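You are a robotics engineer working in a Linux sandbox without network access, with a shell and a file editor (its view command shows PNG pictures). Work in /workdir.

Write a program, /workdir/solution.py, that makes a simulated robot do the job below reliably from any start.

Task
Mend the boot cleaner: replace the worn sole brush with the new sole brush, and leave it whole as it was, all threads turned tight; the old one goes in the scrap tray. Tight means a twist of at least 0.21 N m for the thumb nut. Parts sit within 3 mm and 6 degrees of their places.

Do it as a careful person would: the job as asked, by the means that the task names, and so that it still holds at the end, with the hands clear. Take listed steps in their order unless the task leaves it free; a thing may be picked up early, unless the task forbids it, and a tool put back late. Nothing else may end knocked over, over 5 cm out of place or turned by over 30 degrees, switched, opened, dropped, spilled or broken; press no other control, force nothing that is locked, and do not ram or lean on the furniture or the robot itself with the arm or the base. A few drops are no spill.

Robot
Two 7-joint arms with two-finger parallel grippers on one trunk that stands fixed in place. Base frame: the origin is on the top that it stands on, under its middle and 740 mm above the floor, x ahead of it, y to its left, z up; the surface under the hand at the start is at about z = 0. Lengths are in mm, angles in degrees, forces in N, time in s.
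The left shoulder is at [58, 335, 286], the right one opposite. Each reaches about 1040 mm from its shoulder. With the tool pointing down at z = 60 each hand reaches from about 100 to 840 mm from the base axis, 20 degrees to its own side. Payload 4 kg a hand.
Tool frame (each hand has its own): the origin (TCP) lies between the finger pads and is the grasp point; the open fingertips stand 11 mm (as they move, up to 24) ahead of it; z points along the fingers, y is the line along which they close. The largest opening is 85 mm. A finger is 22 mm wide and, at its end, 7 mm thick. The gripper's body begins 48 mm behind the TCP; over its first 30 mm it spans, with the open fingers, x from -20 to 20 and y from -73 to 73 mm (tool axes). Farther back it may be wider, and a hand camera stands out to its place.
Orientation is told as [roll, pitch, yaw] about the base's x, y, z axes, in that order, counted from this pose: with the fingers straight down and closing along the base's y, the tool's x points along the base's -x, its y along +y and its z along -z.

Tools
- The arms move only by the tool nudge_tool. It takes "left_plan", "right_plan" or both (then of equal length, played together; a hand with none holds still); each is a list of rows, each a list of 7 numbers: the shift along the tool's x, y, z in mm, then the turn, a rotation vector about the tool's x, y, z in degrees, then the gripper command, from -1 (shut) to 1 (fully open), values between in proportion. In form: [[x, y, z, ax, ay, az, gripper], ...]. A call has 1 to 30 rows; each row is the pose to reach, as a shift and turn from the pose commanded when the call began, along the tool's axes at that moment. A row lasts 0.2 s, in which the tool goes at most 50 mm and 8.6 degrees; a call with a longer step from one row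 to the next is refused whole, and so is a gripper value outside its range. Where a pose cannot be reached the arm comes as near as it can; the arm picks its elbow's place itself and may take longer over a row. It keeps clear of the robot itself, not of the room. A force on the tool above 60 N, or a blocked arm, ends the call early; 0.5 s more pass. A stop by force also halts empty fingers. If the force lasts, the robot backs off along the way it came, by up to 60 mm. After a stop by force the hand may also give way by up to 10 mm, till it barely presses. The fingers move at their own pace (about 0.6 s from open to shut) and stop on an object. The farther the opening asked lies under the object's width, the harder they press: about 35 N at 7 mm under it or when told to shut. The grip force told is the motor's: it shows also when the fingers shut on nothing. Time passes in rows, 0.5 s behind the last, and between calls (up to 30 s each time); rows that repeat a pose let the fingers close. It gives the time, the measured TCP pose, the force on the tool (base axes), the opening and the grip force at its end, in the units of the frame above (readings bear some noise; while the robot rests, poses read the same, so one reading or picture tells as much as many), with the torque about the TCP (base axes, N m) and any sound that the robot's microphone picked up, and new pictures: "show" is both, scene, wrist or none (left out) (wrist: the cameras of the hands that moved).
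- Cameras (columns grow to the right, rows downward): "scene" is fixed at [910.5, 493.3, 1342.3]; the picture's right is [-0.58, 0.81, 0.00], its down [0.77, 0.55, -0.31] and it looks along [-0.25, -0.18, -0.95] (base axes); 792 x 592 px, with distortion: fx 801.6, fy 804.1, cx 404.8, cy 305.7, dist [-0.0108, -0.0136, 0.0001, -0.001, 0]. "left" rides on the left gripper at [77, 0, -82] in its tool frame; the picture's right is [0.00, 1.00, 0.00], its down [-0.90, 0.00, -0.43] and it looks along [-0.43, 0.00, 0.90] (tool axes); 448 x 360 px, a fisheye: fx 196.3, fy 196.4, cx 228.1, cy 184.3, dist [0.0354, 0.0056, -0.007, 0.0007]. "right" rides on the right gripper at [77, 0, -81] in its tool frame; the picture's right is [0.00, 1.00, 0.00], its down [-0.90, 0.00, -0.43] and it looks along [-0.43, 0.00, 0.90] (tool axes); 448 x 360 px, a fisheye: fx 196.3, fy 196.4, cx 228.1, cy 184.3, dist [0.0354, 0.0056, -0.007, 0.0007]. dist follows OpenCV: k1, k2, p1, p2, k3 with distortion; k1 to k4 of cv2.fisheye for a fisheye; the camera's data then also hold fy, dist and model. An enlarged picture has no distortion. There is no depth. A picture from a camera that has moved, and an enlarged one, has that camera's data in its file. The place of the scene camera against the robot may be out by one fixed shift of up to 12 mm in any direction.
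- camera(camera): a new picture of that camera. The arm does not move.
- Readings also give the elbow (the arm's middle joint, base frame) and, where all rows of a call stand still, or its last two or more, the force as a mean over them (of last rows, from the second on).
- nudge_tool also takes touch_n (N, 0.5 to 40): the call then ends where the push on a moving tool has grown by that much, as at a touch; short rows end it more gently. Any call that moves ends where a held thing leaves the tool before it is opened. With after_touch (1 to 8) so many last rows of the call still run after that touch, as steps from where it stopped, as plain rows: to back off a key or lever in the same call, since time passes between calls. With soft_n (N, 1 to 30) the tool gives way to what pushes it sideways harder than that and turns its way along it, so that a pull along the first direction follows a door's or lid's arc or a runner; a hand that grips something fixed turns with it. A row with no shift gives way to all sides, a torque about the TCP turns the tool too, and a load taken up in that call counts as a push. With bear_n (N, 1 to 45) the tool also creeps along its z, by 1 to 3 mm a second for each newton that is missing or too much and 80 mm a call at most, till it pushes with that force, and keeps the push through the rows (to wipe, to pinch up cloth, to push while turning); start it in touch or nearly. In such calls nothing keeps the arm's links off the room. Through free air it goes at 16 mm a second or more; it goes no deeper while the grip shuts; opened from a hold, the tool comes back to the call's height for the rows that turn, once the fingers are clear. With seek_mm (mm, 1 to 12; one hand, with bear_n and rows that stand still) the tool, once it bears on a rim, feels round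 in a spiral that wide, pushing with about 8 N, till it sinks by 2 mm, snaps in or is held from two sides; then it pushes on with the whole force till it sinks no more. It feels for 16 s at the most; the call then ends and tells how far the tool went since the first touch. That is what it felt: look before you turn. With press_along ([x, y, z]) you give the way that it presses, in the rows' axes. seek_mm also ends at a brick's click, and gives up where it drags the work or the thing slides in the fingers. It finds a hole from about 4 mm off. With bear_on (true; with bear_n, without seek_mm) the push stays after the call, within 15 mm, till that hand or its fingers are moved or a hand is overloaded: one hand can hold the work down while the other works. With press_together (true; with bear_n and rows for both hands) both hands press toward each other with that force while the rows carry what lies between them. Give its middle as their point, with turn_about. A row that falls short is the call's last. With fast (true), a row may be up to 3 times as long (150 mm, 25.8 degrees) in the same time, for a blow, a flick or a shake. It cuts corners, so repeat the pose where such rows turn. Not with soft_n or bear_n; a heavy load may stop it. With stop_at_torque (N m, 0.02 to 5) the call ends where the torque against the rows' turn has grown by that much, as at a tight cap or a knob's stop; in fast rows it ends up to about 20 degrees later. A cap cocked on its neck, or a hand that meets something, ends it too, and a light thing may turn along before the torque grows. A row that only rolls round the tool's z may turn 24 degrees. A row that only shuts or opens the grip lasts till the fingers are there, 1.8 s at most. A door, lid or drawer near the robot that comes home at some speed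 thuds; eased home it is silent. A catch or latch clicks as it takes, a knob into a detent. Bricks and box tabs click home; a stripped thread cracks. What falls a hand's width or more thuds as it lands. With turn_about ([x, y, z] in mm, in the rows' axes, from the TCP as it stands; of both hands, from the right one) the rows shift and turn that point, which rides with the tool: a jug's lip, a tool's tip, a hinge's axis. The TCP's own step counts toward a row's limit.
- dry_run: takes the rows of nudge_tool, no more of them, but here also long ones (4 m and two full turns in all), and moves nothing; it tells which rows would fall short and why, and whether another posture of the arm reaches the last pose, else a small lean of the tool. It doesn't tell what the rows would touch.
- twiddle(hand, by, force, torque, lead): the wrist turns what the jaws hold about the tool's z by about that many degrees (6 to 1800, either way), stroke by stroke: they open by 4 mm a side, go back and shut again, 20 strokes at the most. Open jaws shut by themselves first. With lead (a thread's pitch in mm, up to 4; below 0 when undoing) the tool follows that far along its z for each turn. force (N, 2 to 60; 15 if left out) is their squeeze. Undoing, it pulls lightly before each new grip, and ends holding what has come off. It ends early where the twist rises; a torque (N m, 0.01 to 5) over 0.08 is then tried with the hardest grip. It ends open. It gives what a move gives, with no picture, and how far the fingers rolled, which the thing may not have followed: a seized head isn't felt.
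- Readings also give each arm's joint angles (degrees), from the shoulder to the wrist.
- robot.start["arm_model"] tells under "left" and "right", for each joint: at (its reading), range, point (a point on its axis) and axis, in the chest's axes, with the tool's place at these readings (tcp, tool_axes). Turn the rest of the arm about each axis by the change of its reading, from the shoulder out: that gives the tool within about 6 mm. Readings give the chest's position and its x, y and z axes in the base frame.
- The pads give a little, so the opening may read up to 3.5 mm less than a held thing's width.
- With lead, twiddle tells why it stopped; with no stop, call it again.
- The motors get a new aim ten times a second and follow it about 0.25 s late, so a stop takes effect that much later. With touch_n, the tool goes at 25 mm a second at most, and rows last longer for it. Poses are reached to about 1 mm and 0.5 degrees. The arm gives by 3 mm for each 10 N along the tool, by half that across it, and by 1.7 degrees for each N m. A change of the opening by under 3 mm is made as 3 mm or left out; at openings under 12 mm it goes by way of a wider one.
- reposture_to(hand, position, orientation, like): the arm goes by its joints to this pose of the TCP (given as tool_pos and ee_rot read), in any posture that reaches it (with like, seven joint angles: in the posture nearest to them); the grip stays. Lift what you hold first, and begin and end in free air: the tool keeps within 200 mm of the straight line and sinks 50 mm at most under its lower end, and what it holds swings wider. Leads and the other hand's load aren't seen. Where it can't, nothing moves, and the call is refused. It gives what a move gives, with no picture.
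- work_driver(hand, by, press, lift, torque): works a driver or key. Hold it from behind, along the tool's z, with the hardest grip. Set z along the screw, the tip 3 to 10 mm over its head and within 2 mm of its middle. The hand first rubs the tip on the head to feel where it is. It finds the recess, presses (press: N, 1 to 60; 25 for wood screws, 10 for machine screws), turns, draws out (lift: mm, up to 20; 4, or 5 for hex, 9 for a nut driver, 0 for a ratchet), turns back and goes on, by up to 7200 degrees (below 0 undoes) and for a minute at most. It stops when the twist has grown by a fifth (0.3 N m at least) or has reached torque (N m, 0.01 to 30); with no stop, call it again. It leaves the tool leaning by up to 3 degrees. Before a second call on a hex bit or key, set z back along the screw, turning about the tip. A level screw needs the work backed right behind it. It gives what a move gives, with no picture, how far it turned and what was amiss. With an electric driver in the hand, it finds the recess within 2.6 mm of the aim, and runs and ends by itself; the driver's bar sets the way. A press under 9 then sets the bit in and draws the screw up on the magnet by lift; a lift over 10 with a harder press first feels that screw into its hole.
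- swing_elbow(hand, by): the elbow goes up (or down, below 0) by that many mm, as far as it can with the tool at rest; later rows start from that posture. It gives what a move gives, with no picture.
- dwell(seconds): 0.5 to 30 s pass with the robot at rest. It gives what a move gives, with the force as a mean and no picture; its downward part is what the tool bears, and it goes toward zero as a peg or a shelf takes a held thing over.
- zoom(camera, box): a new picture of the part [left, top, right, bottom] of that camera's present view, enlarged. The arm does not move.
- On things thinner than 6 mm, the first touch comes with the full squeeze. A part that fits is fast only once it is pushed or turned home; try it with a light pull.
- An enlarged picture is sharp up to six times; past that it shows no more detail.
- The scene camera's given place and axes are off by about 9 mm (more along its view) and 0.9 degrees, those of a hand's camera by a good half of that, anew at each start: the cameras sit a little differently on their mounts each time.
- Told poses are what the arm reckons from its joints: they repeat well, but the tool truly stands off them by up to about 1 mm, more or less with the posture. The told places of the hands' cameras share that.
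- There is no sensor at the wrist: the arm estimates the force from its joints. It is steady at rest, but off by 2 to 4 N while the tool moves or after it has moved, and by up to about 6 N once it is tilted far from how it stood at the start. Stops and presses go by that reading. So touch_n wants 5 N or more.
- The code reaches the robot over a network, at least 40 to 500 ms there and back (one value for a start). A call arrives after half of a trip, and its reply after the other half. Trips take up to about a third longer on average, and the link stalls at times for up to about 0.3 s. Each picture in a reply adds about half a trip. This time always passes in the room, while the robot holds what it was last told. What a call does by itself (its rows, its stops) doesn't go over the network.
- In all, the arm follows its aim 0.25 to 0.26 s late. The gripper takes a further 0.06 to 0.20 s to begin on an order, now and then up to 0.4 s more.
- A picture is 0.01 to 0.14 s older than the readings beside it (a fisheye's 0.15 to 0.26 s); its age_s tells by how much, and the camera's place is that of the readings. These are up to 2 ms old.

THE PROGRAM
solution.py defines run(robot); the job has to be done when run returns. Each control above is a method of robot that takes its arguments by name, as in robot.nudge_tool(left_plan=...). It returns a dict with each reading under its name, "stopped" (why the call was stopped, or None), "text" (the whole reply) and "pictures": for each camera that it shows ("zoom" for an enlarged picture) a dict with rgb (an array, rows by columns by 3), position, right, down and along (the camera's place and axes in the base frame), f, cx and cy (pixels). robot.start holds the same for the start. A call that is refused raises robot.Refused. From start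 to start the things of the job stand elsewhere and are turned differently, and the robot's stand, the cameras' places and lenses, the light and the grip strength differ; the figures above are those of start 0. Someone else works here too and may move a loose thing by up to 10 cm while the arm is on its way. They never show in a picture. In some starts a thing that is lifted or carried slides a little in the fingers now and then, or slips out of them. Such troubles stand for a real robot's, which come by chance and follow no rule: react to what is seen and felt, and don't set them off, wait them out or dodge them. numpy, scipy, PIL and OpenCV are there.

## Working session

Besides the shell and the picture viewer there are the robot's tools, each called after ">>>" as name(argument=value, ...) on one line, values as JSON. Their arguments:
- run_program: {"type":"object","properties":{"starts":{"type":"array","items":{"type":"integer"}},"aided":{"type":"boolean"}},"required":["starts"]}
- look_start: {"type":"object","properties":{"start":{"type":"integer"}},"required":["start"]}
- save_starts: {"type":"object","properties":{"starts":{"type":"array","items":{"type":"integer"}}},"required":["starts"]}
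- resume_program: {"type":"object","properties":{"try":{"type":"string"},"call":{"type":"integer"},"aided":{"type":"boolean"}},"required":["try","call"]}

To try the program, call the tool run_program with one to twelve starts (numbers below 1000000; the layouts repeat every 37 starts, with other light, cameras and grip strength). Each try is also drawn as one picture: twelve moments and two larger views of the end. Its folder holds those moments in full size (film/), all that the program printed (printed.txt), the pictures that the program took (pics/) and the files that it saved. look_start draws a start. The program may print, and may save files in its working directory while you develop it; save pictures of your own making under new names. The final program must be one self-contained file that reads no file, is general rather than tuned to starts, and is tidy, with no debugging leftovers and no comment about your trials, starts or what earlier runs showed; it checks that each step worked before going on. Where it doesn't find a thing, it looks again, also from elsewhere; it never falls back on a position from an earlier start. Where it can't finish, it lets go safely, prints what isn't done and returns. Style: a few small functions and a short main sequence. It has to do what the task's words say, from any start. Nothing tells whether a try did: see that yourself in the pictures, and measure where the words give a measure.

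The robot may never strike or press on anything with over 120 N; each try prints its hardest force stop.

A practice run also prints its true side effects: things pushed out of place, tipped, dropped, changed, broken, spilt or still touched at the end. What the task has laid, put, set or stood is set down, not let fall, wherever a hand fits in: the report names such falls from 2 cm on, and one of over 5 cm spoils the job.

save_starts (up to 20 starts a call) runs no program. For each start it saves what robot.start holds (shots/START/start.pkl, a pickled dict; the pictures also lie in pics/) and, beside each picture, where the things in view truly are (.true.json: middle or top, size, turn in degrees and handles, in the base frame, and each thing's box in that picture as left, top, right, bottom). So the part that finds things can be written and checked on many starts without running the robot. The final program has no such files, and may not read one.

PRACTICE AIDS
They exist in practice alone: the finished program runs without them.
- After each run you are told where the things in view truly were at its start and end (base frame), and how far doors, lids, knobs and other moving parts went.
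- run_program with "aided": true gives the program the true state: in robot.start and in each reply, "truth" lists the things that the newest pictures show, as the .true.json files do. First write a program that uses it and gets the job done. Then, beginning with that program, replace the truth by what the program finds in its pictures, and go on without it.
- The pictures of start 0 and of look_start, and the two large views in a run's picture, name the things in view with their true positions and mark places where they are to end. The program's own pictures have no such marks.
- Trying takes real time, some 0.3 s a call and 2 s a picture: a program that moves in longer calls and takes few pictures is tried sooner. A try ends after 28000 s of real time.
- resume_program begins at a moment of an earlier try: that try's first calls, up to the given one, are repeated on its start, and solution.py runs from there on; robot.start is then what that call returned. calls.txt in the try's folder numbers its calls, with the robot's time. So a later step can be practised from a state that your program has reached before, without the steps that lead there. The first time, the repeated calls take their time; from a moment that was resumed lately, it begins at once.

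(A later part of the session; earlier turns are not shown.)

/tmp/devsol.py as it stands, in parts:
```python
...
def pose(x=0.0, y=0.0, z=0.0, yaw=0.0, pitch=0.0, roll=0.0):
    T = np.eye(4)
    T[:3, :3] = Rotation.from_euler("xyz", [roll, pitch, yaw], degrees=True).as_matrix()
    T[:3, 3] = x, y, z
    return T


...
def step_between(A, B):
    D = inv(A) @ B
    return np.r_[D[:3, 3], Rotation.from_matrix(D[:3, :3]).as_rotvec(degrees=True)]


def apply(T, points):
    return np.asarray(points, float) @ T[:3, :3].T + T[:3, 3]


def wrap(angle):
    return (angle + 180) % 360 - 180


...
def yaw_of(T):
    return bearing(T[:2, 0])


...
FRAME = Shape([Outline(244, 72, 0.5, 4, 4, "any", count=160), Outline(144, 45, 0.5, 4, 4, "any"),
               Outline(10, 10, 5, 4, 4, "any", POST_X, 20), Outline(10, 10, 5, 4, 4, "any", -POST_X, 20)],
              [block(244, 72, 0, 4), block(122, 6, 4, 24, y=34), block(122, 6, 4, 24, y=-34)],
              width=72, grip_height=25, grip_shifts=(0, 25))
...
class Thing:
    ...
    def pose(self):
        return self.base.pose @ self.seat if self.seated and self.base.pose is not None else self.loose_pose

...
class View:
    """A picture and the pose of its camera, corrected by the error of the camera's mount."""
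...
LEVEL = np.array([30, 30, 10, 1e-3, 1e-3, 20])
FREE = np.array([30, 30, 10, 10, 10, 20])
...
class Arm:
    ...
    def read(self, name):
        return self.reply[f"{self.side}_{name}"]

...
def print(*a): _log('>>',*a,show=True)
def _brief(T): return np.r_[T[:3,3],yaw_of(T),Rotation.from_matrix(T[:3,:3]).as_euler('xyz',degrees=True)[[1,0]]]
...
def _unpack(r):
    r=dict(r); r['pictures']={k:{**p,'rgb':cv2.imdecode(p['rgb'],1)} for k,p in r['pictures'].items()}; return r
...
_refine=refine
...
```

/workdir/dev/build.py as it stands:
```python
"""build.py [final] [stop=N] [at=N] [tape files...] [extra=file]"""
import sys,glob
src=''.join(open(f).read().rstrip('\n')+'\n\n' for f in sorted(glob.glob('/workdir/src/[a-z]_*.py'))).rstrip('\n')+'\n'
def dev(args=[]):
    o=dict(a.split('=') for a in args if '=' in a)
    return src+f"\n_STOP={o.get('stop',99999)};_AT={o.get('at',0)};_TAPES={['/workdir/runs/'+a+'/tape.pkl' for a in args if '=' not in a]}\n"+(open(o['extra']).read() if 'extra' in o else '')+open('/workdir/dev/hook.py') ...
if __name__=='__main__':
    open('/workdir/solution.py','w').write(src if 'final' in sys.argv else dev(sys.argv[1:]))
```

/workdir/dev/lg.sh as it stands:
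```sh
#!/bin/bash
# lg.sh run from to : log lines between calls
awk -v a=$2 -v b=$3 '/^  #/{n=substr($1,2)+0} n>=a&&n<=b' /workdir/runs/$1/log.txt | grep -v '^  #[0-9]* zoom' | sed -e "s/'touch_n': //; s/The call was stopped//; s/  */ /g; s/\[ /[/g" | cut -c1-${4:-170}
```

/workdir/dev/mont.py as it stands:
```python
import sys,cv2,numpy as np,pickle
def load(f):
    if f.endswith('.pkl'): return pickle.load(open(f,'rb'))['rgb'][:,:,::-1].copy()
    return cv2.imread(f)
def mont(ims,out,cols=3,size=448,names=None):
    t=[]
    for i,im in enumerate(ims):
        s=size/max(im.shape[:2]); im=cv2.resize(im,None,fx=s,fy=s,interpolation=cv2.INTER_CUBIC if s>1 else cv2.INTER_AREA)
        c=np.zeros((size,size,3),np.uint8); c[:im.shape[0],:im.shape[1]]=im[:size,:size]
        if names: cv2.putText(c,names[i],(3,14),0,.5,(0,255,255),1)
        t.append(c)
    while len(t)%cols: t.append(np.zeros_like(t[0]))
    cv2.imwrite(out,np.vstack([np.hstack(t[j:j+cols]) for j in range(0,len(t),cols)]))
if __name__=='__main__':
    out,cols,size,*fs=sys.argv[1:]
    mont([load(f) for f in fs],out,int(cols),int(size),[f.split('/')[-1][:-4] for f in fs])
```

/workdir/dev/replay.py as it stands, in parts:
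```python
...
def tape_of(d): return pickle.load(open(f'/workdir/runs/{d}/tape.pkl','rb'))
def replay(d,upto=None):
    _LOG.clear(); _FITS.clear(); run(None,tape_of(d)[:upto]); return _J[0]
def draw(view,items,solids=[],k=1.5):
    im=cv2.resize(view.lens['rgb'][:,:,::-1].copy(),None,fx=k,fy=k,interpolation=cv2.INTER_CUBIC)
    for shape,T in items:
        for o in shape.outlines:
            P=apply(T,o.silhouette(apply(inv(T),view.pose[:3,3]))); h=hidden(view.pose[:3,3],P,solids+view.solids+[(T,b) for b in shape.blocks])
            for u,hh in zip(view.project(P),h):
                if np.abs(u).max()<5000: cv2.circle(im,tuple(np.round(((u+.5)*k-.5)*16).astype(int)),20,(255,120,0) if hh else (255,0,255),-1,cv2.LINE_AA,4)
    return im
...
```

View /workdir/runs/010_start2/film/11_654s.png

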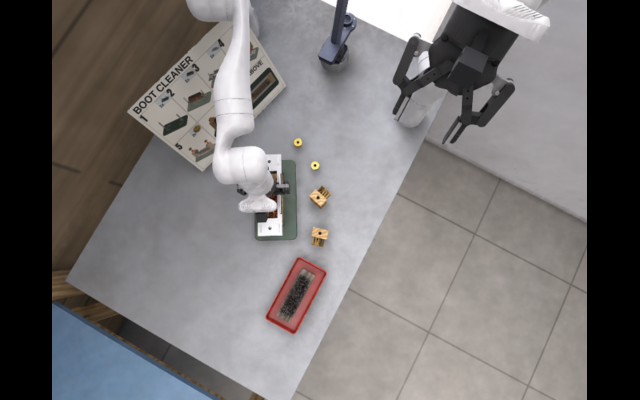

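```bash
cd /workdir; cat > /tmp/t7.py <<'E'
exec(open('/workdir/dev/replay.py').read())
ims,names=[],[]
for d,ns in (('010_start2',(139,147,200,207,209,211)),):
    t=tape_of(d)
    for n,(name,kw,r) in enumerate(t):
        if name=='zoom' and 136<n<215:
            print(n,kw)
            if n in ns or 140<n<150:
                p=_unpack(r)['pictures']['zoom']; ims.append(p['rgb'][:,:,::-1].copy()); names.append(f'{d} #{n}')
mont(ims,'/tmp/m.png',3,600,names)
E
python3 /tmp/t7.py; dev/lg.sh 010_start2 142 156 200
```

```text
>> 139 {'camera': 'left', 'box': [127, 21, 335, 299]}
>> 146 {'camera': 'left', 'box': [134, 16, 335, 342]}
>> 154 {'camera': 'left', 'box': [122, 16, 345, 293]}
>> 161 {'camera': 'left', 'box': [56, 16, 221, 279]}
>> 163 {'camera': 'left', 'box': [149, 16, 324, 325]}
>> 174 {'camera': 'right', 'box': [151, 41, 337, 209]}
>> 176 {'camera': 'right', 'box': [121, 27, 392, 275]}
>> 178 {'camera': 'right', 'box': [112, 25, 285, 284]}
>> 180 {'camera': 'right', 'box': [72, 16, 377, 214]}
>> 182 {'camera': 'right', 'box': [186, 58, 266, 233]}
>> 189 {'camera': 'right', 'box': [56, 16, 218, 304]}
>> 191 {'camera': 'right', 'box': [233, 16, 392, 304]}
>> 193 {'camera': 'right', 'box': [136, 18, 308, 333]}
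>> 200 {'camera': 'right', 'box': [175, 39, 274, 256]}
>> 207 {'camera': 'right', 'box': [55, 16, 218, 309]}
>> 209 {'camera': 'right', 'box': [232, 16, 392, 310]}
>> 211 {'camera': 'right', 'box': [125, 16, 321, 339]}
 #142 l 1 t435.4 p[542.8 63.4 55.2] r[0.1 0. -150.5] F[0.2 -1.8 0.4] Tz0.09 o72.1/43.6 q3,7 -150,-35 
 #143 l 5 {7} t437.2 p[542.6 63.9 62.2] r[0.1 0. -150.5] F[-0.8 -0.9 -1. ] Tz0.12 o72.1/44.1 q3,7 -150,-35 
 #144 l 3 {12} t441.6 p[542.2 63.9 156.3] r[0.1 0. -150.5] F[-1.1 -2. -1.5] Tz0.18 o72.1/44.2 q3,7 -146,-38 
place keeper frame
 #145 l 11 t444.8 p[633.9 -66.8 41.6] r[0.3 0. -150.5] F[-1.6 -2. 0.4] Tz0.17 o72.1/43.6 q3,7 -150,-52 
 fit#146 FRAME [634.4 -65.2 16.6 29.4 -0. -0.3] d[0.2 1.3 0. 0. 0. -0.1] share 0.67
 hold change [-1.2 -1.3 0. -0. -0. -0.1] now [-1.2 -1.3 -25. 179.9 0. 0. ]
 #147 l 1 t446.1 p[632.9 -67.4 39.9] r[0. 0. -150.] F[-2.9 -1.3 -1. ] Tz0.28 o72.1/43.8 q3,7 -150,-53 
 #148 l 1 {6.0} t447.3 p[632.9 -66.9 28.4] r[0. 0. -150.] F[-1.1 -0.5 0.1] Tz0.21 o72.1/44.3 q3,7 -150,-53 
 #149 l 7 {6.0} t449.5 p[633.3 -67.4 25.2] r[0. 0. -150.] F[-3.9 -2.3 1.1] Tz0.17 o72.1/43.2 q3,7 -150,-53 ["stopped in row 7 (left hand): the force on the tool changed by as much as was asked; the co
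 #150 l 1 t450.7 p[633.5 -67.5 25.4] r[0. 0. -150.] F[-3.5 -2.2 2.5] Tz0.14 o85.3/0.0 q3,7 -150,-53 
 #151 l 2 t452.0 p[632.7 -67.4 55.6] r[0.1 0. -150. ] F[-1.4 -1.5 -0.4] Tz0.13 o85.3/0.0 q3,7 -149,-53 
move worn sole brush scrap tray
pick worn sole brush
locate base
 #152 l 9 t454.6 p[512.9 47.1 168.5] r[-0.1 0.1 -150.4] F[-1.1 -1.5 1.1] Tz0.12 o74.5/0.0 q3,7 -140,-38 
 #153 l swing_elbow {'by': 200} t456.8 p[513.1 47.2 168.5] r[-0.1 0.1 -150.4] F[-0.5 -1.6 1.2] Tz0.13 o74.5/0.0 q3,7 -176,-57 ['left hand out of reach, approached as far as the arm can: row 1']
 fit#154 BASE [543.8 63.9 0. 29.6 0. -0. ] d[-0.3 -0. 0. -0. 0. -0. ] share 0.88
 #155 l 7 t459.4 p[513. 47. 82.] r[-0.1 0.1 -150.4] F[-2.6 0.2 1.7] Tz0.03 o74.5/0.0 q3,7 -160,-45 
 #156 l 1 {6.0} t461.8 p[512.8 47.5 38.3] r[-0.1 0.1 -150.4] F[-2.7 -2.1 0.6] Tz0.17 o74.5/0.0 q3,7 -154,-39 
```

View /tmp/m.png

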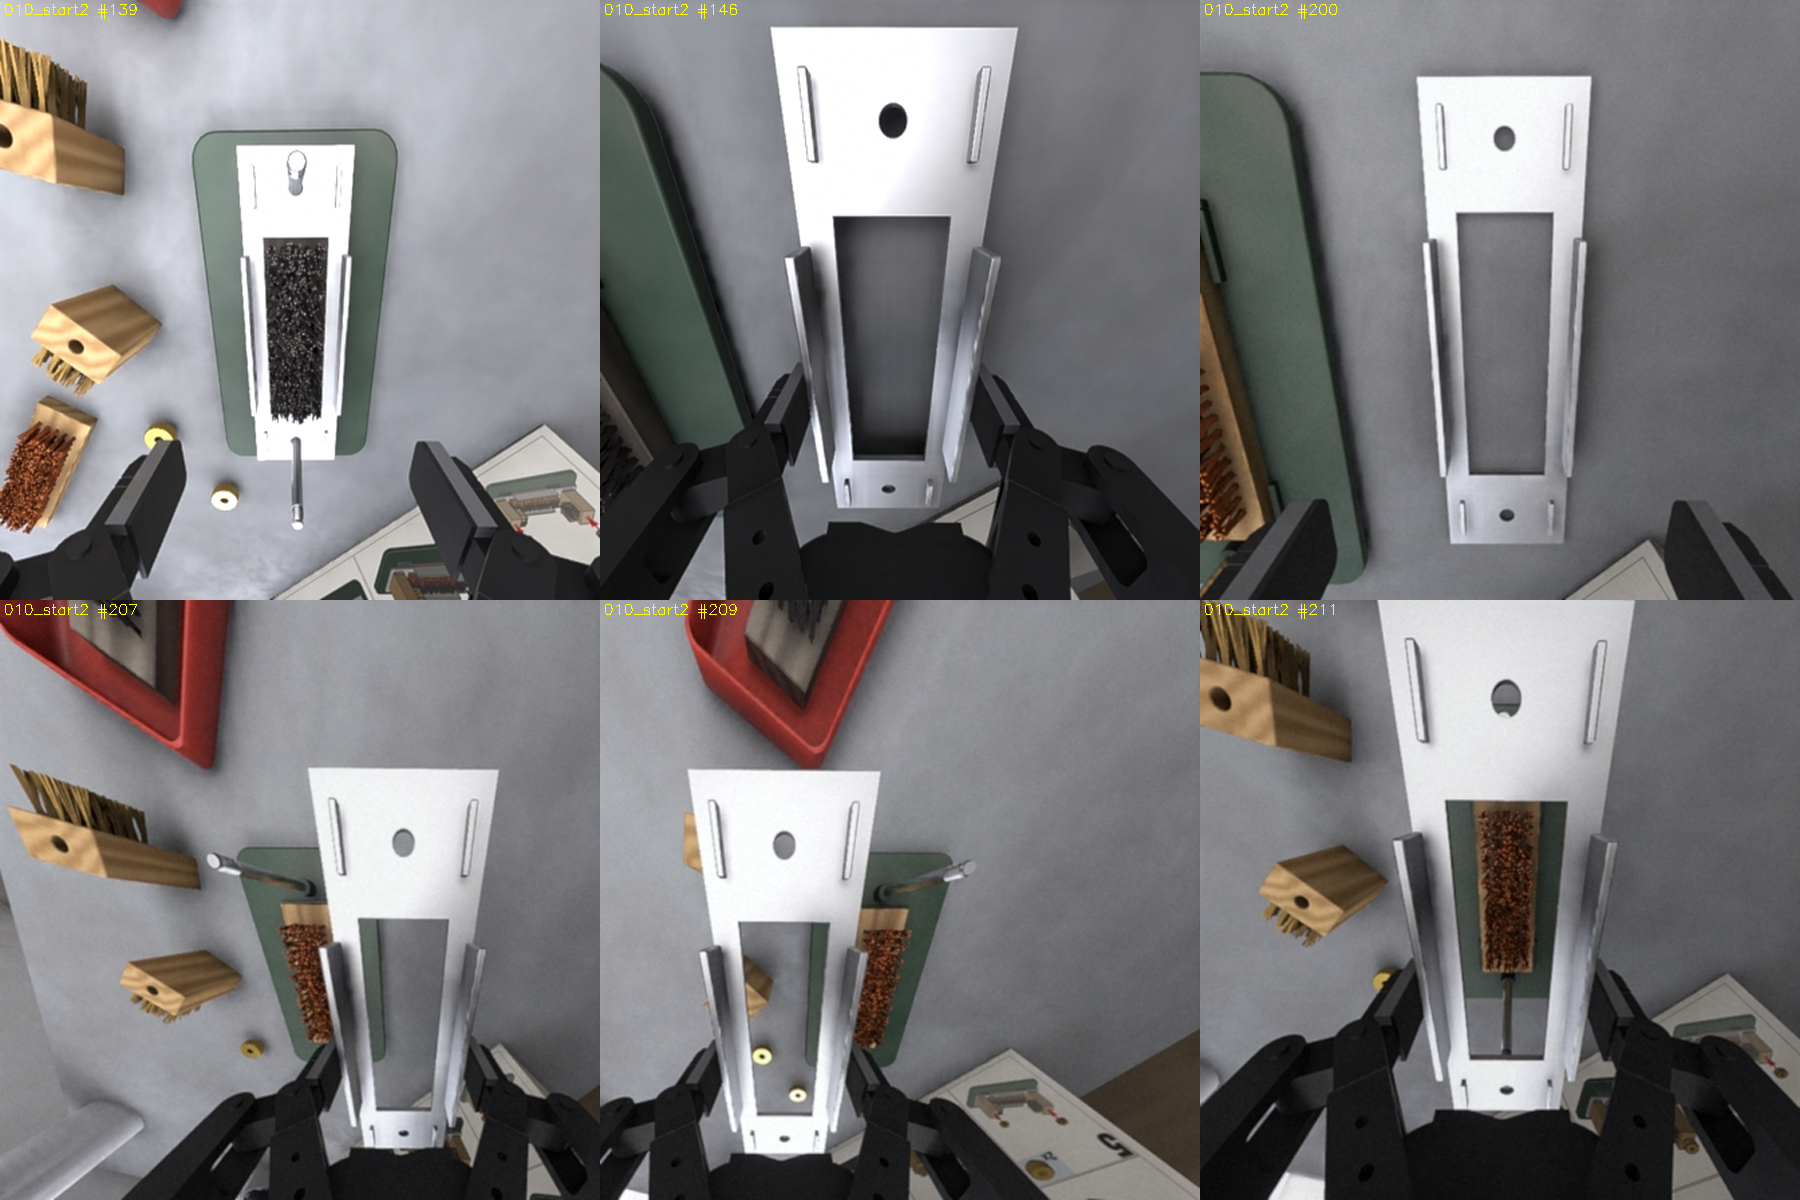

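```bash
cd /workdir; cat > /tmp/t8.py <<'E'
exec(open('/workdir/dev/replay.py').read())
print=_print
name=sys.argv[1]
for d in sys.argv[2:]:
    t=tape_of(d); print(d)
    for n,(nm,kw,r) in enumerate(t):
        if not r.get('truth') or 'left_opening' not in r: 
            if not r.get('truth'): 
                if 'left_opening' in r: last=r
                continue
        else: last=r
        for th in r['truth']:
            if th['name']==name:
                for s in ('left','right'):
                    if last[s+'_grip_force']>10 and norm(np.array(th['centre'])-last[s+'_tool_pos'])<60:
                        H=pose(*last[s+'_tool_pos'],*last[s+'_ee_rot'][::-1])
                        print(' ',n,s,apply(inv(H),th['centre']),'dyaw',round(wrap(th['yaw']-yaw_of(H)),1),'tilt',th['tilt'],th['size'],np.array(th['foot_top_z'])-H[2,3],'o',last[s+'_opening'])
E
python3 /tmp/t8.py "keeper frame" 010_start2 010_start0 010_start37 010_start1 010_start9 010_start18 | cut -c1-170 | awk '/^0/{k=0} k++<9'
```

```text
010_start2
  142 left [ -1.3   0.  -13.2] dyaw 0.5 tilt 0 [244.0, 72.0, 24.0] [-25.2  -1.2] o 72.1
  143 left [ -0.4   0.1 -13.2] dyaw 0.5 tilt 0 [244.0, 72.0, 24.0] [-25.2  -1.2] o 72.1
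  144 left [ -0.7   0.3 -13.3] dyaw 0.5 tilt 0 [244.0, 72.0, 24.0] [-25.3  -1.3] o 72.1
  145 left [ -0.9   0.6 -12.6] dyaw 0.5 tilt 0 [244.0, 72.0, 24.0] [-25.6  -0.6] o 72.1
  146 left [ -0.5  -0.7 -15.6] dyaw 0.5 tilt 0 [244.0, 72.0, 24.0] [-27.6  -3.6] o 72.1
  147 left [ -1.2   0.2 -12.9] dyaw 0.0 tilt 0 [244.0, 72.0, 24.0] [-24.9  -0.9] o 72.1
  148 left [ -0.9   0.6 -13.4] dyaw 0.0 tilt 0 [244.0, 72.0, 24.0] [-25.4  -0.4] o 72.1
  149 left [ -0.8   0.  -13.2] dyaw 0.0 tilt 0 [244.0, 72.0, 24.0] [-25.2  -1.2] o 72.1
010_start0
  131 left [  1.2  -0.3 -13.3] dyaw -0.9 tilt 0 [244.0, 72.0, 24.0] [-25.3  -1.3] o 72.5
  132 left [  1.4   0.  -13.2] dyaw -0.9 tilt 0 [244.0, 72.0, 24.0] [-25.2  -1.2] o 72.5
  133 left [  0.7  -0.4 -13.9] dyaw -0.9 tilt 0 [244.0, 72.0, 24.0] [-25.9  -0.9] o 72.5
  134 left [  1.1  -0.7 -13.6] dyaw -0.8 tilt 0 [244.0, 72.0, 24.0] [-25.6  -0.6] o 72.5
  135 left [  1.1  -0.7 -13.6] dyaw -0.8 tilt 0 [244.0, 72.0, 24.0] [-26.6  -1.6] o 72.5
  136 left [  1.2   0.1 -13.6] dyaw -0.8 tilt 0 [244.0, 72.0, 24.0] [-25.6  -0.6] o 72.5
  137 left [  0.3  -0.2 -13.1] dyaw -0.8 tilt 0 [244.0, 72.0, 24.0] [-26.1  -1.1] o 72.5
  138 left [  0.9  -0.2 -13.5] dyaw -0.8 tilt 0 [244.0, 72.0, 24.0] [-25.5  -1.5] o 72.5
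010_start37
  132 left [ -0.2   0.8 -12.9] dyaw -0.3 tilt 0 [244.0, 72.0, 24.0] [-24.9  -0.9] o 72.0
  133 left [  0.7   0.9 -13.1] dyaw -0.3 tilt 0 [244.0, 72.0, 24.0] [-25.1  -0.1] o 72.0
  134 left [  0.5   1.2 -13. ] dyaw -0.4 tilt 0 [244.0, 72.0, 24.0] [-25.  -1.] o 72.0
  135 left [  0.1   1.2 -16.2] dyaw -0.1 tilt 0 [244.0, 72.0, 24.0] [-28.2  -4.2] o 72.0
  136 left [  1.3   0.5 -18.2] dyaw -0.1 tilt 0 [244.0, 72.0, 24.0] [-30.2  -6.2] o 72.0
  137 left [  0.9   0.8 -18.3] dyaw -0.1 tilt 0 [244.0, 72.0, 24.0] [-30.3  -6.3] o 72.0
  138 left [  0.2   1.3 -18.4] dyaw -0.1 tilt 0 [244.0, 72.0, 24.0] [-30.4  -6.4] o 72.0
  139 left [  0.8   0.6 -18.3] dyaw -0.1 tilt 0 [244.0, 72.0, 24.0] [-30.3  -6.3] o 72.0
010_start1
  133 left [ -1.    0.1 -11.4] dyaw 0.1 tilt 0 [244.0, 72.0, 24.0] [-23.4   0.6] o 72.0
  134 left [ -1.4   0.  -11.6] dyaw 0.1 tilt 0 [244.0, 72.0, 24.0] [-23.6   0.4] o 72.0
  135 left [ -1.1   0.2 -11.2] dyaw 0.1 tilt 0 [244.0, 72.0, 24.0] [-23.2   0.8] o 72.0
  136 left [ -1.3   0.8 -11.7] dyaw -0.1 tilt 0 [244.0, 72.0, 24.0] [-23.7   0.3] o 72.0
  137 left [ -1.3   0.8 -11.7] dyaw -0.1 tilt 0 [244.0, 72.0, 24.0] [-23.7   0.3] o 72.0
  138 left [ -1.3   0.8 -11.7] dyaw -0.1 tilt 0 [244.0, 72.0, 24.0] [-23.7   0.3] o 72.0
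  139 left [ -2.    0.9 -11.2] dyaw -0.1 tilt 0 [244.0, 72.0, 24.0] [-24.2   0.8] o 72.0
  140 left [ -1.7   1.  -11.7] dyaw -0.1 tilt 0 [244.0, 72.0, 24.0] [-23.7   0.3] o 72.0
010_start9
  132 right [ -0.2   0.  -12.7] dyaw -179.3 tilt 0 [244.0, 72.0, 24.0] [-24.7  -0.7] o 72.6
  133 right [ -0.2   0.3 -13. ] dyaw -179.4 tilt 0 [244.0, 72.0, 24.0] [-25.  -1.] o 72.6
  134 right [  0.2   0.1 -12.4] dyaw -179.4 tilt 0 [244.0, 72.0, 24.0] [-24.4  -0.4] o 72.6
  135 right [ -0.8  -0.5 -12.9] dyaw -179.1 tilt 0 [244.0, 72.0, 24.0] [-24.9  -0.9] o 71.8
  136 right [ -0.6   0.4 -12.9] dyaw -179.1 tilt 0 [244.0, 72.0, 24.0] [-24.9   0.1] o 71.8
  137 right [ -0.6  -0.8 -12.3] dyaw -179.1 tilt 0 [244.0, 72.0, 24.0] [-24.3  -0.3] o 71.8
  138 right [ -0.3   0.1 -12.9] dyaw -179.1 tilt 0 [244.0, 72.0, 24.0] [-24.9  -0.9] o 71.8
  139 right [ -0.2  -0.9 -13. ] dyaw -179.1 tilt 0 [244.0, 72.0, 24.0] [-25.  -1.] o 71.8
010_start18
  149 right [  1.2   0.1 -13.1] dyaw -179.8 tilt 0 [244.0, 72.0, 24.0] [-25.1  -1.1] o 72.0
  150 right [  0.9   0.1 -12.8] dyaw -179.8 tilt 0 [244.0, 72.0, 24.0] [-24.8  -0.8] o 72.0
  151 right [  0.4   0.3 -13.3] dyaw -179.9 tilt 0 [244.0, 72.0, 24.0] [-25.3  -1.3] o 72.0
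  152 right [  0.2   0.  -18.6] dyaw -179.8 tilt 0 [244.0, 72.0, 24.0] [-30.6  -5.6] o 72.0
  153 right [  0.2  -0.7 -18.5] dyaw -179.8 tilt 0 [244.0, 72.0, 24.0] [-30.5  -5.5] o 72.0
  154 right [  1.   -1.4 -18.5] dyaw -179.8 tilt 0 [244.0, 72.0, 24.0] [-31.5  -6.5] o 72.0
  155 right [  0.4  -0.6 -18.8] dyaw 179.7 tilt 0 [244.0, 72.0, 24.0] [-30.8  -5.8] o 72.0
  156 right [  0.5   0.  -18.4] dyaw 179.7 tilt 0 [244.0, 72.0, 24.0] [-30.4  -6.4] o 72.0
```

```bash
cd /workdir; cat > /tmp/t9.py <<'E'
exec(open('/workdir/dev/replay.py').read())
print=_print
d,name,a,b=sys.argv[1:5]
t=tape_of(d)
cam={s:inv(pose(*t[0][2][s+'_tool_pos'],*t[0][2][s+'_ee_rot'][::-1]))@View(_unpack(t[0][2])['pictures'][s]).told for s in ('left','right')}
for n in range(int(a),int(b)):
    nm,kw,r=t[n]
    th=[x for x in r.get('truth') or [] if x['name']==name]
    s=kw.get('camera') or kw.get('hand') or ('left' if 'left_plan' in kw else 'right')
    if nm=='zoom': H=View(_unpack(r)['pictures']['zoom']).told@inv(cam[s])
    else: H=pose(*r[s+'_tool_pos'],*r[s+'_ee_rot'][::-1])
    print(n,nm,s,r.get('time'),_brief(H),[(apply(inv(H),x['centre']),x['yaw'],x['tilt'],x['foot_top_z']) for x in th], list(r.keys()) if n==int(a)+1 else '')
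E
python3 /tmp/t9.py 010_start2 "keeper frame" 199 216;python3 /tmp/t9.py 010_start2 "keeper frame" 144 149
```

```text
199 nudge_tool right 549.0 [ 634.5  -66.2  154.5 -150.3    0.    -0.2] [(array([   0.8,    0.9, -142.5]), -150.0, 0, [0.0, 24.0])] 
200 zoom right None [ 634.2  -67.9  154.3 -150.2   -0.1   -0.2] [(array([  -0.4,   -0.4, -142.3]), -150.0, 0, [0.0, 24.0])] ['stopped', 'text', '1.75 times; it has an f, cx and cy of its own', 'truth', 'pictures']
201 nudge_tool right 551.6 [ 632.9  -69.4   46.3 -149.7   -0.2   -0.2] [(array([ -2.3,  -1.4, -34.3]), -150.0, 0, [0.0, 24.0])] 
202 nudge_tool right 553.2 [ 632.6  -69.4   24.4 -149.7   -0.2   -0.2] [(array([ -2.5,  -1.3, -12.4]), -150.0, 0, [0.0, 24.0])] 
203 nudge_tool right 555.4 [ 632.9  -69.1   25.  -149.8   -0.1   -0.2] [(array([ -2.8,   1.5, -13. ]), -150.0, 0, [0.0, 24.0])] 
204 nudge_tool right 557.9 [ 633.3  -68.6   32.9 -149.7   -0.1   -0.2] [(array([ -2.7,   0.9, -12.9]), -150.0, 0, [8.0, 32.0])] 
205 nudge_tool right 558.9 [ 632.3  -69.5   40.2 -149.7   -0.1   -0.2] [(array([ -2.6,   1. , -13.2]), -150.0, 0, [15.0, 39.0])] 
206 nudge_tool right 561.2 [ 592.8  -23.8  166.3 -150.2    0.    -0.2] [(array([ -3.2,   0.9, -13.3]), -150.0, 0, [141.0, 165.0])] 
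207 zoom right None [ 592.   -25.3  166.1 -150.2   -0.2   -0.2] [(array([ -4.6,   0. , -13.1]), -150.0, 0, [141.0, 165.0])] 
208 nudge_tool right 564.2 [ 493.8  150.2  166.4 -150.2    0.    -0.2] [(array([ -3.2,   0.9, -13.4]), -150.0, 0, [141.0, 165.0])] 
209 zoom right None [ 492.9  148.8  166.8 -150.2   -0.2   -0.2] [(array([ -4.6,   0.2, -12.8]), -150.0, 0, [142.0, 166.0])] 
210 nudge_tool right 566.8 [ 543.3   63.6  159.9 -150.2    0.    -0.2] [(array([ -2.5,   1. , -12.9]), -150.0, 0, [135.0, 159.0])] 
211 zoom right None [ 542.7   62.2  160.3 -150.2   -0.2   -0.2] [(array([ -3.8,   0.1, -13.3]), -150.0, 0, [135.0, 159.0])] 
212 nudge_tool right 568.2 [ 543.3   63.5  160.5 -150.2    0.    -0.2] [(array([ -2.6,   1. , -12.5]), -150.0, 0, [135.0, 160.0])] 
213 nudge_tool right 569.9 [ 543.4   63.5  148.4 -150.2    0.1   -0.2] [(array([ -3.3,   1.4, -13.4]), -150.0, 0, [123.0, 147.0])] 
214 nudge_tool right 571.0 [ 542.4   64.6  155.9 -150.2   -0.1   -0.2] [(array([ -3.3,   1.5, -12.9]), -150.0, 0, [131.0, 155.0])] 
215 nudge_tool right 573.1 [ 593.   -22.8  165.8 -150.2    0.    -0.2] [(array([ -3. ,   0.8, -12.8]), -150.0, 0, [141.0, 165.0])] 
144 nudge_tool left 441.6 [ 542.2   63.9  156.3 -150.5    0.     0.1] [(array([ -0.7,   0.3, -13.3]), -150.0, 0, [131.0, 155.0])] 
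145 nudge_tool left 444.8 [ 633.9  -66.8   41.6 -150.5    0.     0.3] [(array([ -0.9,   0.6, -12.6]), -150.0, 0, [16.0, 41.0])] ['stopped', 'text', 'time', 'left_tool_pos', 'left_ee_rot', 'left_ft_force', 'left_torque', 'left_opening', 'left_grip_force', 'left_joint angles', 'left_elbow', 'right_tool_pos', 'right_ee_rot', 'right_ft_force', 'right_torque', 'right_opening', 'right_grip_force', 'right_joint angles', 'right_elbow', "left joints allow a turn about the tool's z of", 'chest position', 'chest axes', 'truth', 'pictures']
146 zoom left None [ 633.   -67.4   39.4 -150.5   -0.2    0. ] [(array([ -1.6,  -0.7, -13.4]), -150.0, 0, [14.0, 38.0])] 
147 nudge_tool left 446.1 [ 632.9  -67.4   39.9 -150.     0.     0. ] [(array([ -1.2,   0.2, -12.9]), -150.0, 0, [15.0, 39.0])] 
148 nudge_tool left 447.3 [ 632.9  -66.9   28.4 -150.     0.     0. ] [(array([ -0.9,   0.6, -13.4]), -150.0, 0, [3.0, 28.0])] 
```

```bash
cd /workdir; cat > /tmp/t10.py <<'E'
exec(open('/workdir/dev/replay.py').read())
print=_print
np.set_printoptions(precision=2)
for d in sys.argv[1:]:
    t=tape_of(d); print(d)
    for s in ('left','right'):
        p=t[0][2]['pictures'][s]; print(s,{k:v for k,v in p.items() if k!='rgb'})
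    cam={s:inv(pose(*t[0][2][s+'_tool_pos'],*t[0][2][s+'_ee_rot'][::-1]))@View(_unpack(t[0][2])['pictures'][s]).told for s in ('left','right')}
    for n,(nm,kw,r) in enumerate(t):
        if 'time' in r: last=r
        if nm in('zoom','camera') and n<235:
            s=kw['camera']
            H=View(list(_unpack(r)['pictures'].values())[0]).told@inv(cam[s]); G=pose(*last[s+'_tool_pos'],*last[s+'_ee_rot'][::-1])
            print(n,s[0],np.round(_brief(G)[:4]),'hand',step_between(G,H),'base',(H-G)[:3,3])
E
python3 /tmp/t10.py 010_start2 | cut -c1-330
```

```text
010_start2
left {'position': array([286.5, 281. , 457.3]), 'right': array([ 0.,  1., -0.]), 'down': array([ 0.9 , -0.  ,  0.43]), 'along': array([ 0.43, -0.  , -0.9 ]), 'f': 196.3, 'cx': 228.1, 'cy': 184.3, 'fy': 196.4, 'dist': array([ 0.04,  0.01, -0.01,  0.  ]), 'model': 'fisheye', 'age_s': 0.229}
right {'position': array([295.2, -49.9, 408.6]), 'right': array([-0.,  1., -0.]), 'down': array([0.9 , 0.  , 0.43]), 'along': array([ 0.43,  0.  , -0.9 ]), 'f': 196.3, 'cx': 228.1, 'cy': 184.3, 'fy': 196.4, 'dist': array([ 0.04,  0.01, -0.01,  0.  ]), 'model': 'fisheye', 'age_s': 0.199}
7 l [561.  74. 400.  38.] hand [-0.38  0.36 -0.02  0.03  0.01  0.03] base [-0.52  0.05 -0.02]
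9 l [561.  73. 400. 153.] hand [ 0.06  1.41  0.16  0.03 -0.09  0.07] base [-0.69 -1.23  0.16]
11 l [561.  74. 400. -92.] hand [ 0.89  0.56  0.23 -0.02 -0.1  -0.03] base [ 0.53 -0.91  0.23]
13 l [537.  20. 380. -94.] hand [ 1.15  0.62 -0.11 -0.03 -0.1   0.05] base [ 0.53 -1.19 -0.11]
16 l [491.  64. 220. -94.] hand [ 1.    0.49 -0.28 -0.09 -0.12  0.08] base [ 0.41 -1.03 -0.28]
18 l [516.  17. 220. 151.] hand [ 0.04  1.86  0.16  0.12 -0.09  0.02] base [-0.94 -1.6   0.16]
20 l [597. 100. 220.  36.] hand [-0.67  0.01 -0.34  0.02  0.    0.05] base [-0.55 -0.38 -0.34]
23 l [630. 113. 209. 159.] hand [ 0.22  1.47  0.13  0.12 -0.12  0.03] base [-0.73 -1.29  0.12]
50 l [630. 113. 214. 150.] hand [ 0.28  1.6  -0.06  0.09 -0.13  0.08] base [-1.05 -1.24 -0.06]
57 l [380. 126.  54. 135.] hand [ 0.16  1.91 -0.44  0.08 -0.12  0.06] base [-1.46 -1.24 -0.44]
65 l [456.  14. 209. 142.] hand [-0.1   1.51 -0.03  0.04 -0.08 -0.01] base [-0.85 -1.25 -0.03]
93 l [458.  14. 214. 150.] hand [ 0.12  1.85  0.17  0.03 -0.17  0.05] base [-1.03 -1.54  0.16]
100 l [336.  36.  41. 135.] hand [ 0.09  1.75  0.21  0.12 -0.17  0.01] base [-1.3  -1.18  0.2 ]
108 l [ 632.  112.  170. -150.] hand [ 1.01  1.4  -0.55  0.02 -0.18  0.03] base [-0.2  -1.72 -0.55]
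115 l [476. 195.  80. 165.] hand [ 0.8   1.3  -0.46  0.09 -0.18  0.09] base [-1.11 -1.05 -0.45]
123 l [ 454.   14.  170. -150.] hand [ 1.18  1.26 -0.07  0.07 -0.17  0.03] base [-0.4  -1.68 -0.08]
131 l [ 575.  250.   82. -165.] hand [ 0.97  1.29  0.08  0.04 -0.13  0.09] base [-0.6  -1.5   0.08]
139 l [ 543.   64.  185. -151.] hand [ 1.    1.41 -0.03  0.08 -0.17  0.08] base [-0.19 -1.72 -0.04]
146 l [ 634.  -67.   42. -150.] hand [ 1.1   0.03 -2.2  -0.27 -0.18  0.04] base [-0.94 -0.58 -2.2 ]
154 l [ 513.   47.  168. -150.] hand [ 1.27  1.31  0.25  0.06 -0.16  0.07] base [-0.45 -1.76  0.24]
161 l [748. 194.  79. 180.] hand [ 1.04  1.73  0.03  0.05 -0.2   0.07] base [-1.04 -1.73  0.03]
163 l [747. 276.  68. 179.] hand [ 0.39  1.65  0.1   0.07 -0.1   0.08] base [-0.41 -1.65  0.11]
174 r [548.  23. 380. -26.] hand [ 0.43  0.07 -0.38 -0.06 -0.04  0.05] base [ 0.42 -0.13 -0.38]
176 r [522.  19. 220. -26.] hand [ 0.76 -0.09 -0.26 -0.03 -0.05  0.04] base [ 0.64 -0.41 -0.27]
178 r [ 575.   26.  220. -141.] hand [ 1.24  0.74  0.01  0.01 -0.08  0.03] base [-0.5  -1.35  0.01]
180 r [527. 132. 220. 104.] hand [-0.14  1.08 -0.    0.03 -0.1   0.05] base [-1.02 -0.39 -0.  ]
182 r [263. 223. 156. 175.] hand [ 0.85  1.39  0.    0.04 -0.15 -0.  ] base [-0.97 -1.31  0.  ]
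189 r [ 580.  -30.  166. -150.] hand [ 1.23  1.02 -0.13  0.02 -0.15  0.05] base [-0.56 -1.5  -0.14]
191 r [ 480.  144.  166. -150.] hand [ 1.04  1.17 -0.21 -0.01 -0.17  0.02] base [-0.32 -1.53 -0.22]
193 r [ 531.   57.  160. -150.] hand [ 1.05  0.63  0.36 -0.04 -0.07  0.02] base [-0.59 -1.07  0.36]
200 r [ 634.  -66.  154. -150.] hand [ 1.13  1.28 -0.16  0.03 -0.05  0.09] base [-0.35 -1.67 -0.17]
207 r [ 593.  -24.  166. -150.] hand [ 1.39  0.92 -0.22  0.02 -0.16  0.04] base [-0.75 -1.49 -0.22]
209 r [ 494.  150.  166. -150.] hand [ 1.42  0.75  0.37 -0.   -0.15  0.04] base [-0.86 -1.36  0.37]
211 r [ 543.   64.  160. -150.] hand [ 1.22  0.94  0.43  0.03 -0.19  0.03] base [-0.59 -1.42  0.43]
216 r [ 593.  -23.  166. -150.] hand [ 1.42  0.47  0.13  0.03 -0.19  0.02] base [-1.   -1.11  0.13]
218 r [ 493.  152.  166. -150.] hand [ 1.38  1.05 -0.2   0.02 -0.18  0.03] base [-0.68 -1.59 -0.2 ]
220 r [ 543.   64.  160. -150.] hand [ 1.59  0.65 -0.13  0.03 -0.15  0.01] base [-1.06 -1.36 -0.13]
225 r [ 592.  -22.  166. -150.] hand [ 1.24  0.67 -0.09  0.03 -0.08  0.01] base [-0.75 -1.2  -0.08]
227 r [ 492.  152.  165. -150.] hand [ 1.54  1.23  0.31  0.03 -0.08  0.04] base [-0.72 -1.83  0.32]
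229 r [ 543.   64.  160. -150.] hand [ 1.44  0.84 -0.28  0.03 -0.19  0.03] base [-0.83 -1.44 -0.27]
234 r [ 594.  -22.  165. -151.] hand [ 1.15  0.5   0.03  0.04 -0.07  0.08] base [-0.75 -1.    0.04]
```

```bash
cd /workdir; cat > /tmp/t11.py <<'E'
exec(open('/workdir/dev/replay.py').read())
print=_print
ims,names=[],[]
for d in sys.argv[1:]:
    replay(d); t=tape_of(d); k=0
    for l in _LOG:
        if 'calib' in l: print(d,l)
    for n,views,shape,T,R,solids,share in _FITS:
        if shape is FRAME and k<3:
            k+=1
            th=[x for x in t[n][2]['truth'] if x['name']=='keeper frame'][0]
            G=pose(*th['centre'][:2],th['centre'][2]-12,th['yaw'])
            if abs(wrap(yaw_of(G)-yaw_of(R)))>90: G=G@pose(yaw=180)
            F,sh=_refine(views,shape,G,FREE,solids)
            L,sl=_refine(views,shape,G,LEVEL,solids)
            print(d,n,'fit',step_between(G,R),share.round(2),'free',step_between(G,F),sh.round(2),'level',step_between(G,L),sl.round(2))
            if k!=2: ims.append(draw(views[0],[(shape,G)],solids)); names.append(f'{d} #{n} truth')
mont(ims,'/tmp/m.png',4,480,names)
E
python3 /tmp/t11.py 010_start2 010_start0 010_start1 010_start9 | grep -v "^the\|^>>\|^calls\|^Not"
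```

```text
010_start2     calib [-2.63, -3.05, -3.89, -0.4, -0.09, -0.05] [543.6  62.9  -0.   29.6  -0.    0. ] 0.22
010_start2     calib [2.69, 3.84, -2.66, 0.14, 0.34, -0.34] [543.2  64.1   0.   29.9   0.    0. ] 0.27
010_start2 146 fit [ 0.7  0.5  2.6 -0.3  0.  -0.6] 0.67 free [ 1.9  0.6  3.7  0.1  0.4 -0.6] 0.78 level [ 1.6  0.6  3.6  0.   0.  -0.6] 0.76
010_start2 200 fit [-1.3 -0.8  0.   0.   0.   0.3] 0.54 free [-0.  -0.8  4.  -0.1 -0.1  0.2] 0.84 level [ 0.1 -0.8  3.9 -0.  -0.   0.2] 0.83
010_start2 211 fit [-7.1  0.3 -0.1  0.2 -0.   0.3] 0.41 free [-0.5  0.   3.  -0.  -0.6 -0.3] 0.91 level [-0.2 -0.   3.5  0.  -0.  -0.3] 0.8
010_start0     calib [-9.63, 3.38, -4.92, -0.08, 1.06, -0.87] [478.1 274.9  -0.  166.9  -0.    0. ] 0.22
010_start0     calib [3.6, -1.86, 0.23, -0.41, -0.01, -0.3] [479.  275.    0.  165.8  -0.    0. ] 0.30
010_start0 135 fit [-0.6  0.1  0.6  0.1  0.4  1. ] 0.49 free [-0.3  0.1  0.8  0.1  2.1  1.1] 0.87 level [-0.8 -0.1  3.   0.   0.   0.8] 0.75
010_start0 225 fit [ 0.7  0.8  0.   0.  -0.   0.9] 0.52 free [-0.6  0.6  3.9  0.5  0.1  0.9] 0.82 level [-0.6  0.6  3.9  0.   0.   0.9] 0.83
010_start0 236 fit [-3.   0.5  0.7  0.  -0.3  0.7] 0.6 free [-0.9  0.1  3.1  1.4  0.5  1.2] 0.82 level [-0.9  0.1  3.4  0.   0.   1.1] 0.76
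010_start1     calib [1.37, -0.75, 1.52, -0.31, 0.04, 0.04] [209.6 -36.7   0.   95.2  -0.   -0. ] 0.16
010_start1     calib [3.68, 7.5, 10.67, 0.68, -0.14, -0.24] [209.5 -37.2   0.   95.1  -0.   -0. ] 0.25
010_start1 137 fit [-0.1 -0.1 -1.3 -0.2  0.   0.5] 0.36 free [ 1.4 -0.5  2.8 -0.1  0.1  0.3] 0.89 level [ 1.3 -0.5  2.8 -0.   0.   0.3] 0.85
010_start1 204 fit [-0.1 -0.6  0.   0.   0.   0.3] 0.61 free [-0.1 -0.6  3.  -0.2 -0.4  0.3] 0.85 level [ 0.2 -0.6  2.6 -0.  -0.   0.3] 0.87
010_start1 215 fit [ 1.8 -0.9 -0.1 -0.3  0.5  0.4] 0.53 free [-0.7 -1.2  2.8 -0.1 -0.2  0.3] 0.89 level [-0.4 -1.2  2.7 -0.  -0.   0.3] 0.85
010_start9     calib [1.87, -1.92, 5.32, -0.48, -0.86, 0.81] [209.5  41.3   0.   21.4  -0.    0. ] 0.17
010_start9 136 fit [ 1.3  0.1 -0.1 -0.1 -0.1 -1.5] 0.4 free [-0.   0.2  1.9  0.6 -0.9 -1. ] 0.65 level [ 0.5  0.2  3.1  0.  -0.  -1. ] 0.69
010_start9 214 fit [ 0.7  1.2  0.   0.   0.  -1. ] 0.65 free [-0.   1.2  3.5  0.2 -0.  -1. ] 0.83 level [ 0.   1.2  3.5 -0.  -0.  -1. ] 0.83
010_start9 221 fit [-88.4   0.4   0.    0.    0.    0.3] 0.24 free [ 1.1 -0.4  1.9  0.2  1.5 -0.8] 0.94 level [ 0.4 -0.5  3.2  0.   0.  -0.9] 0.93
```

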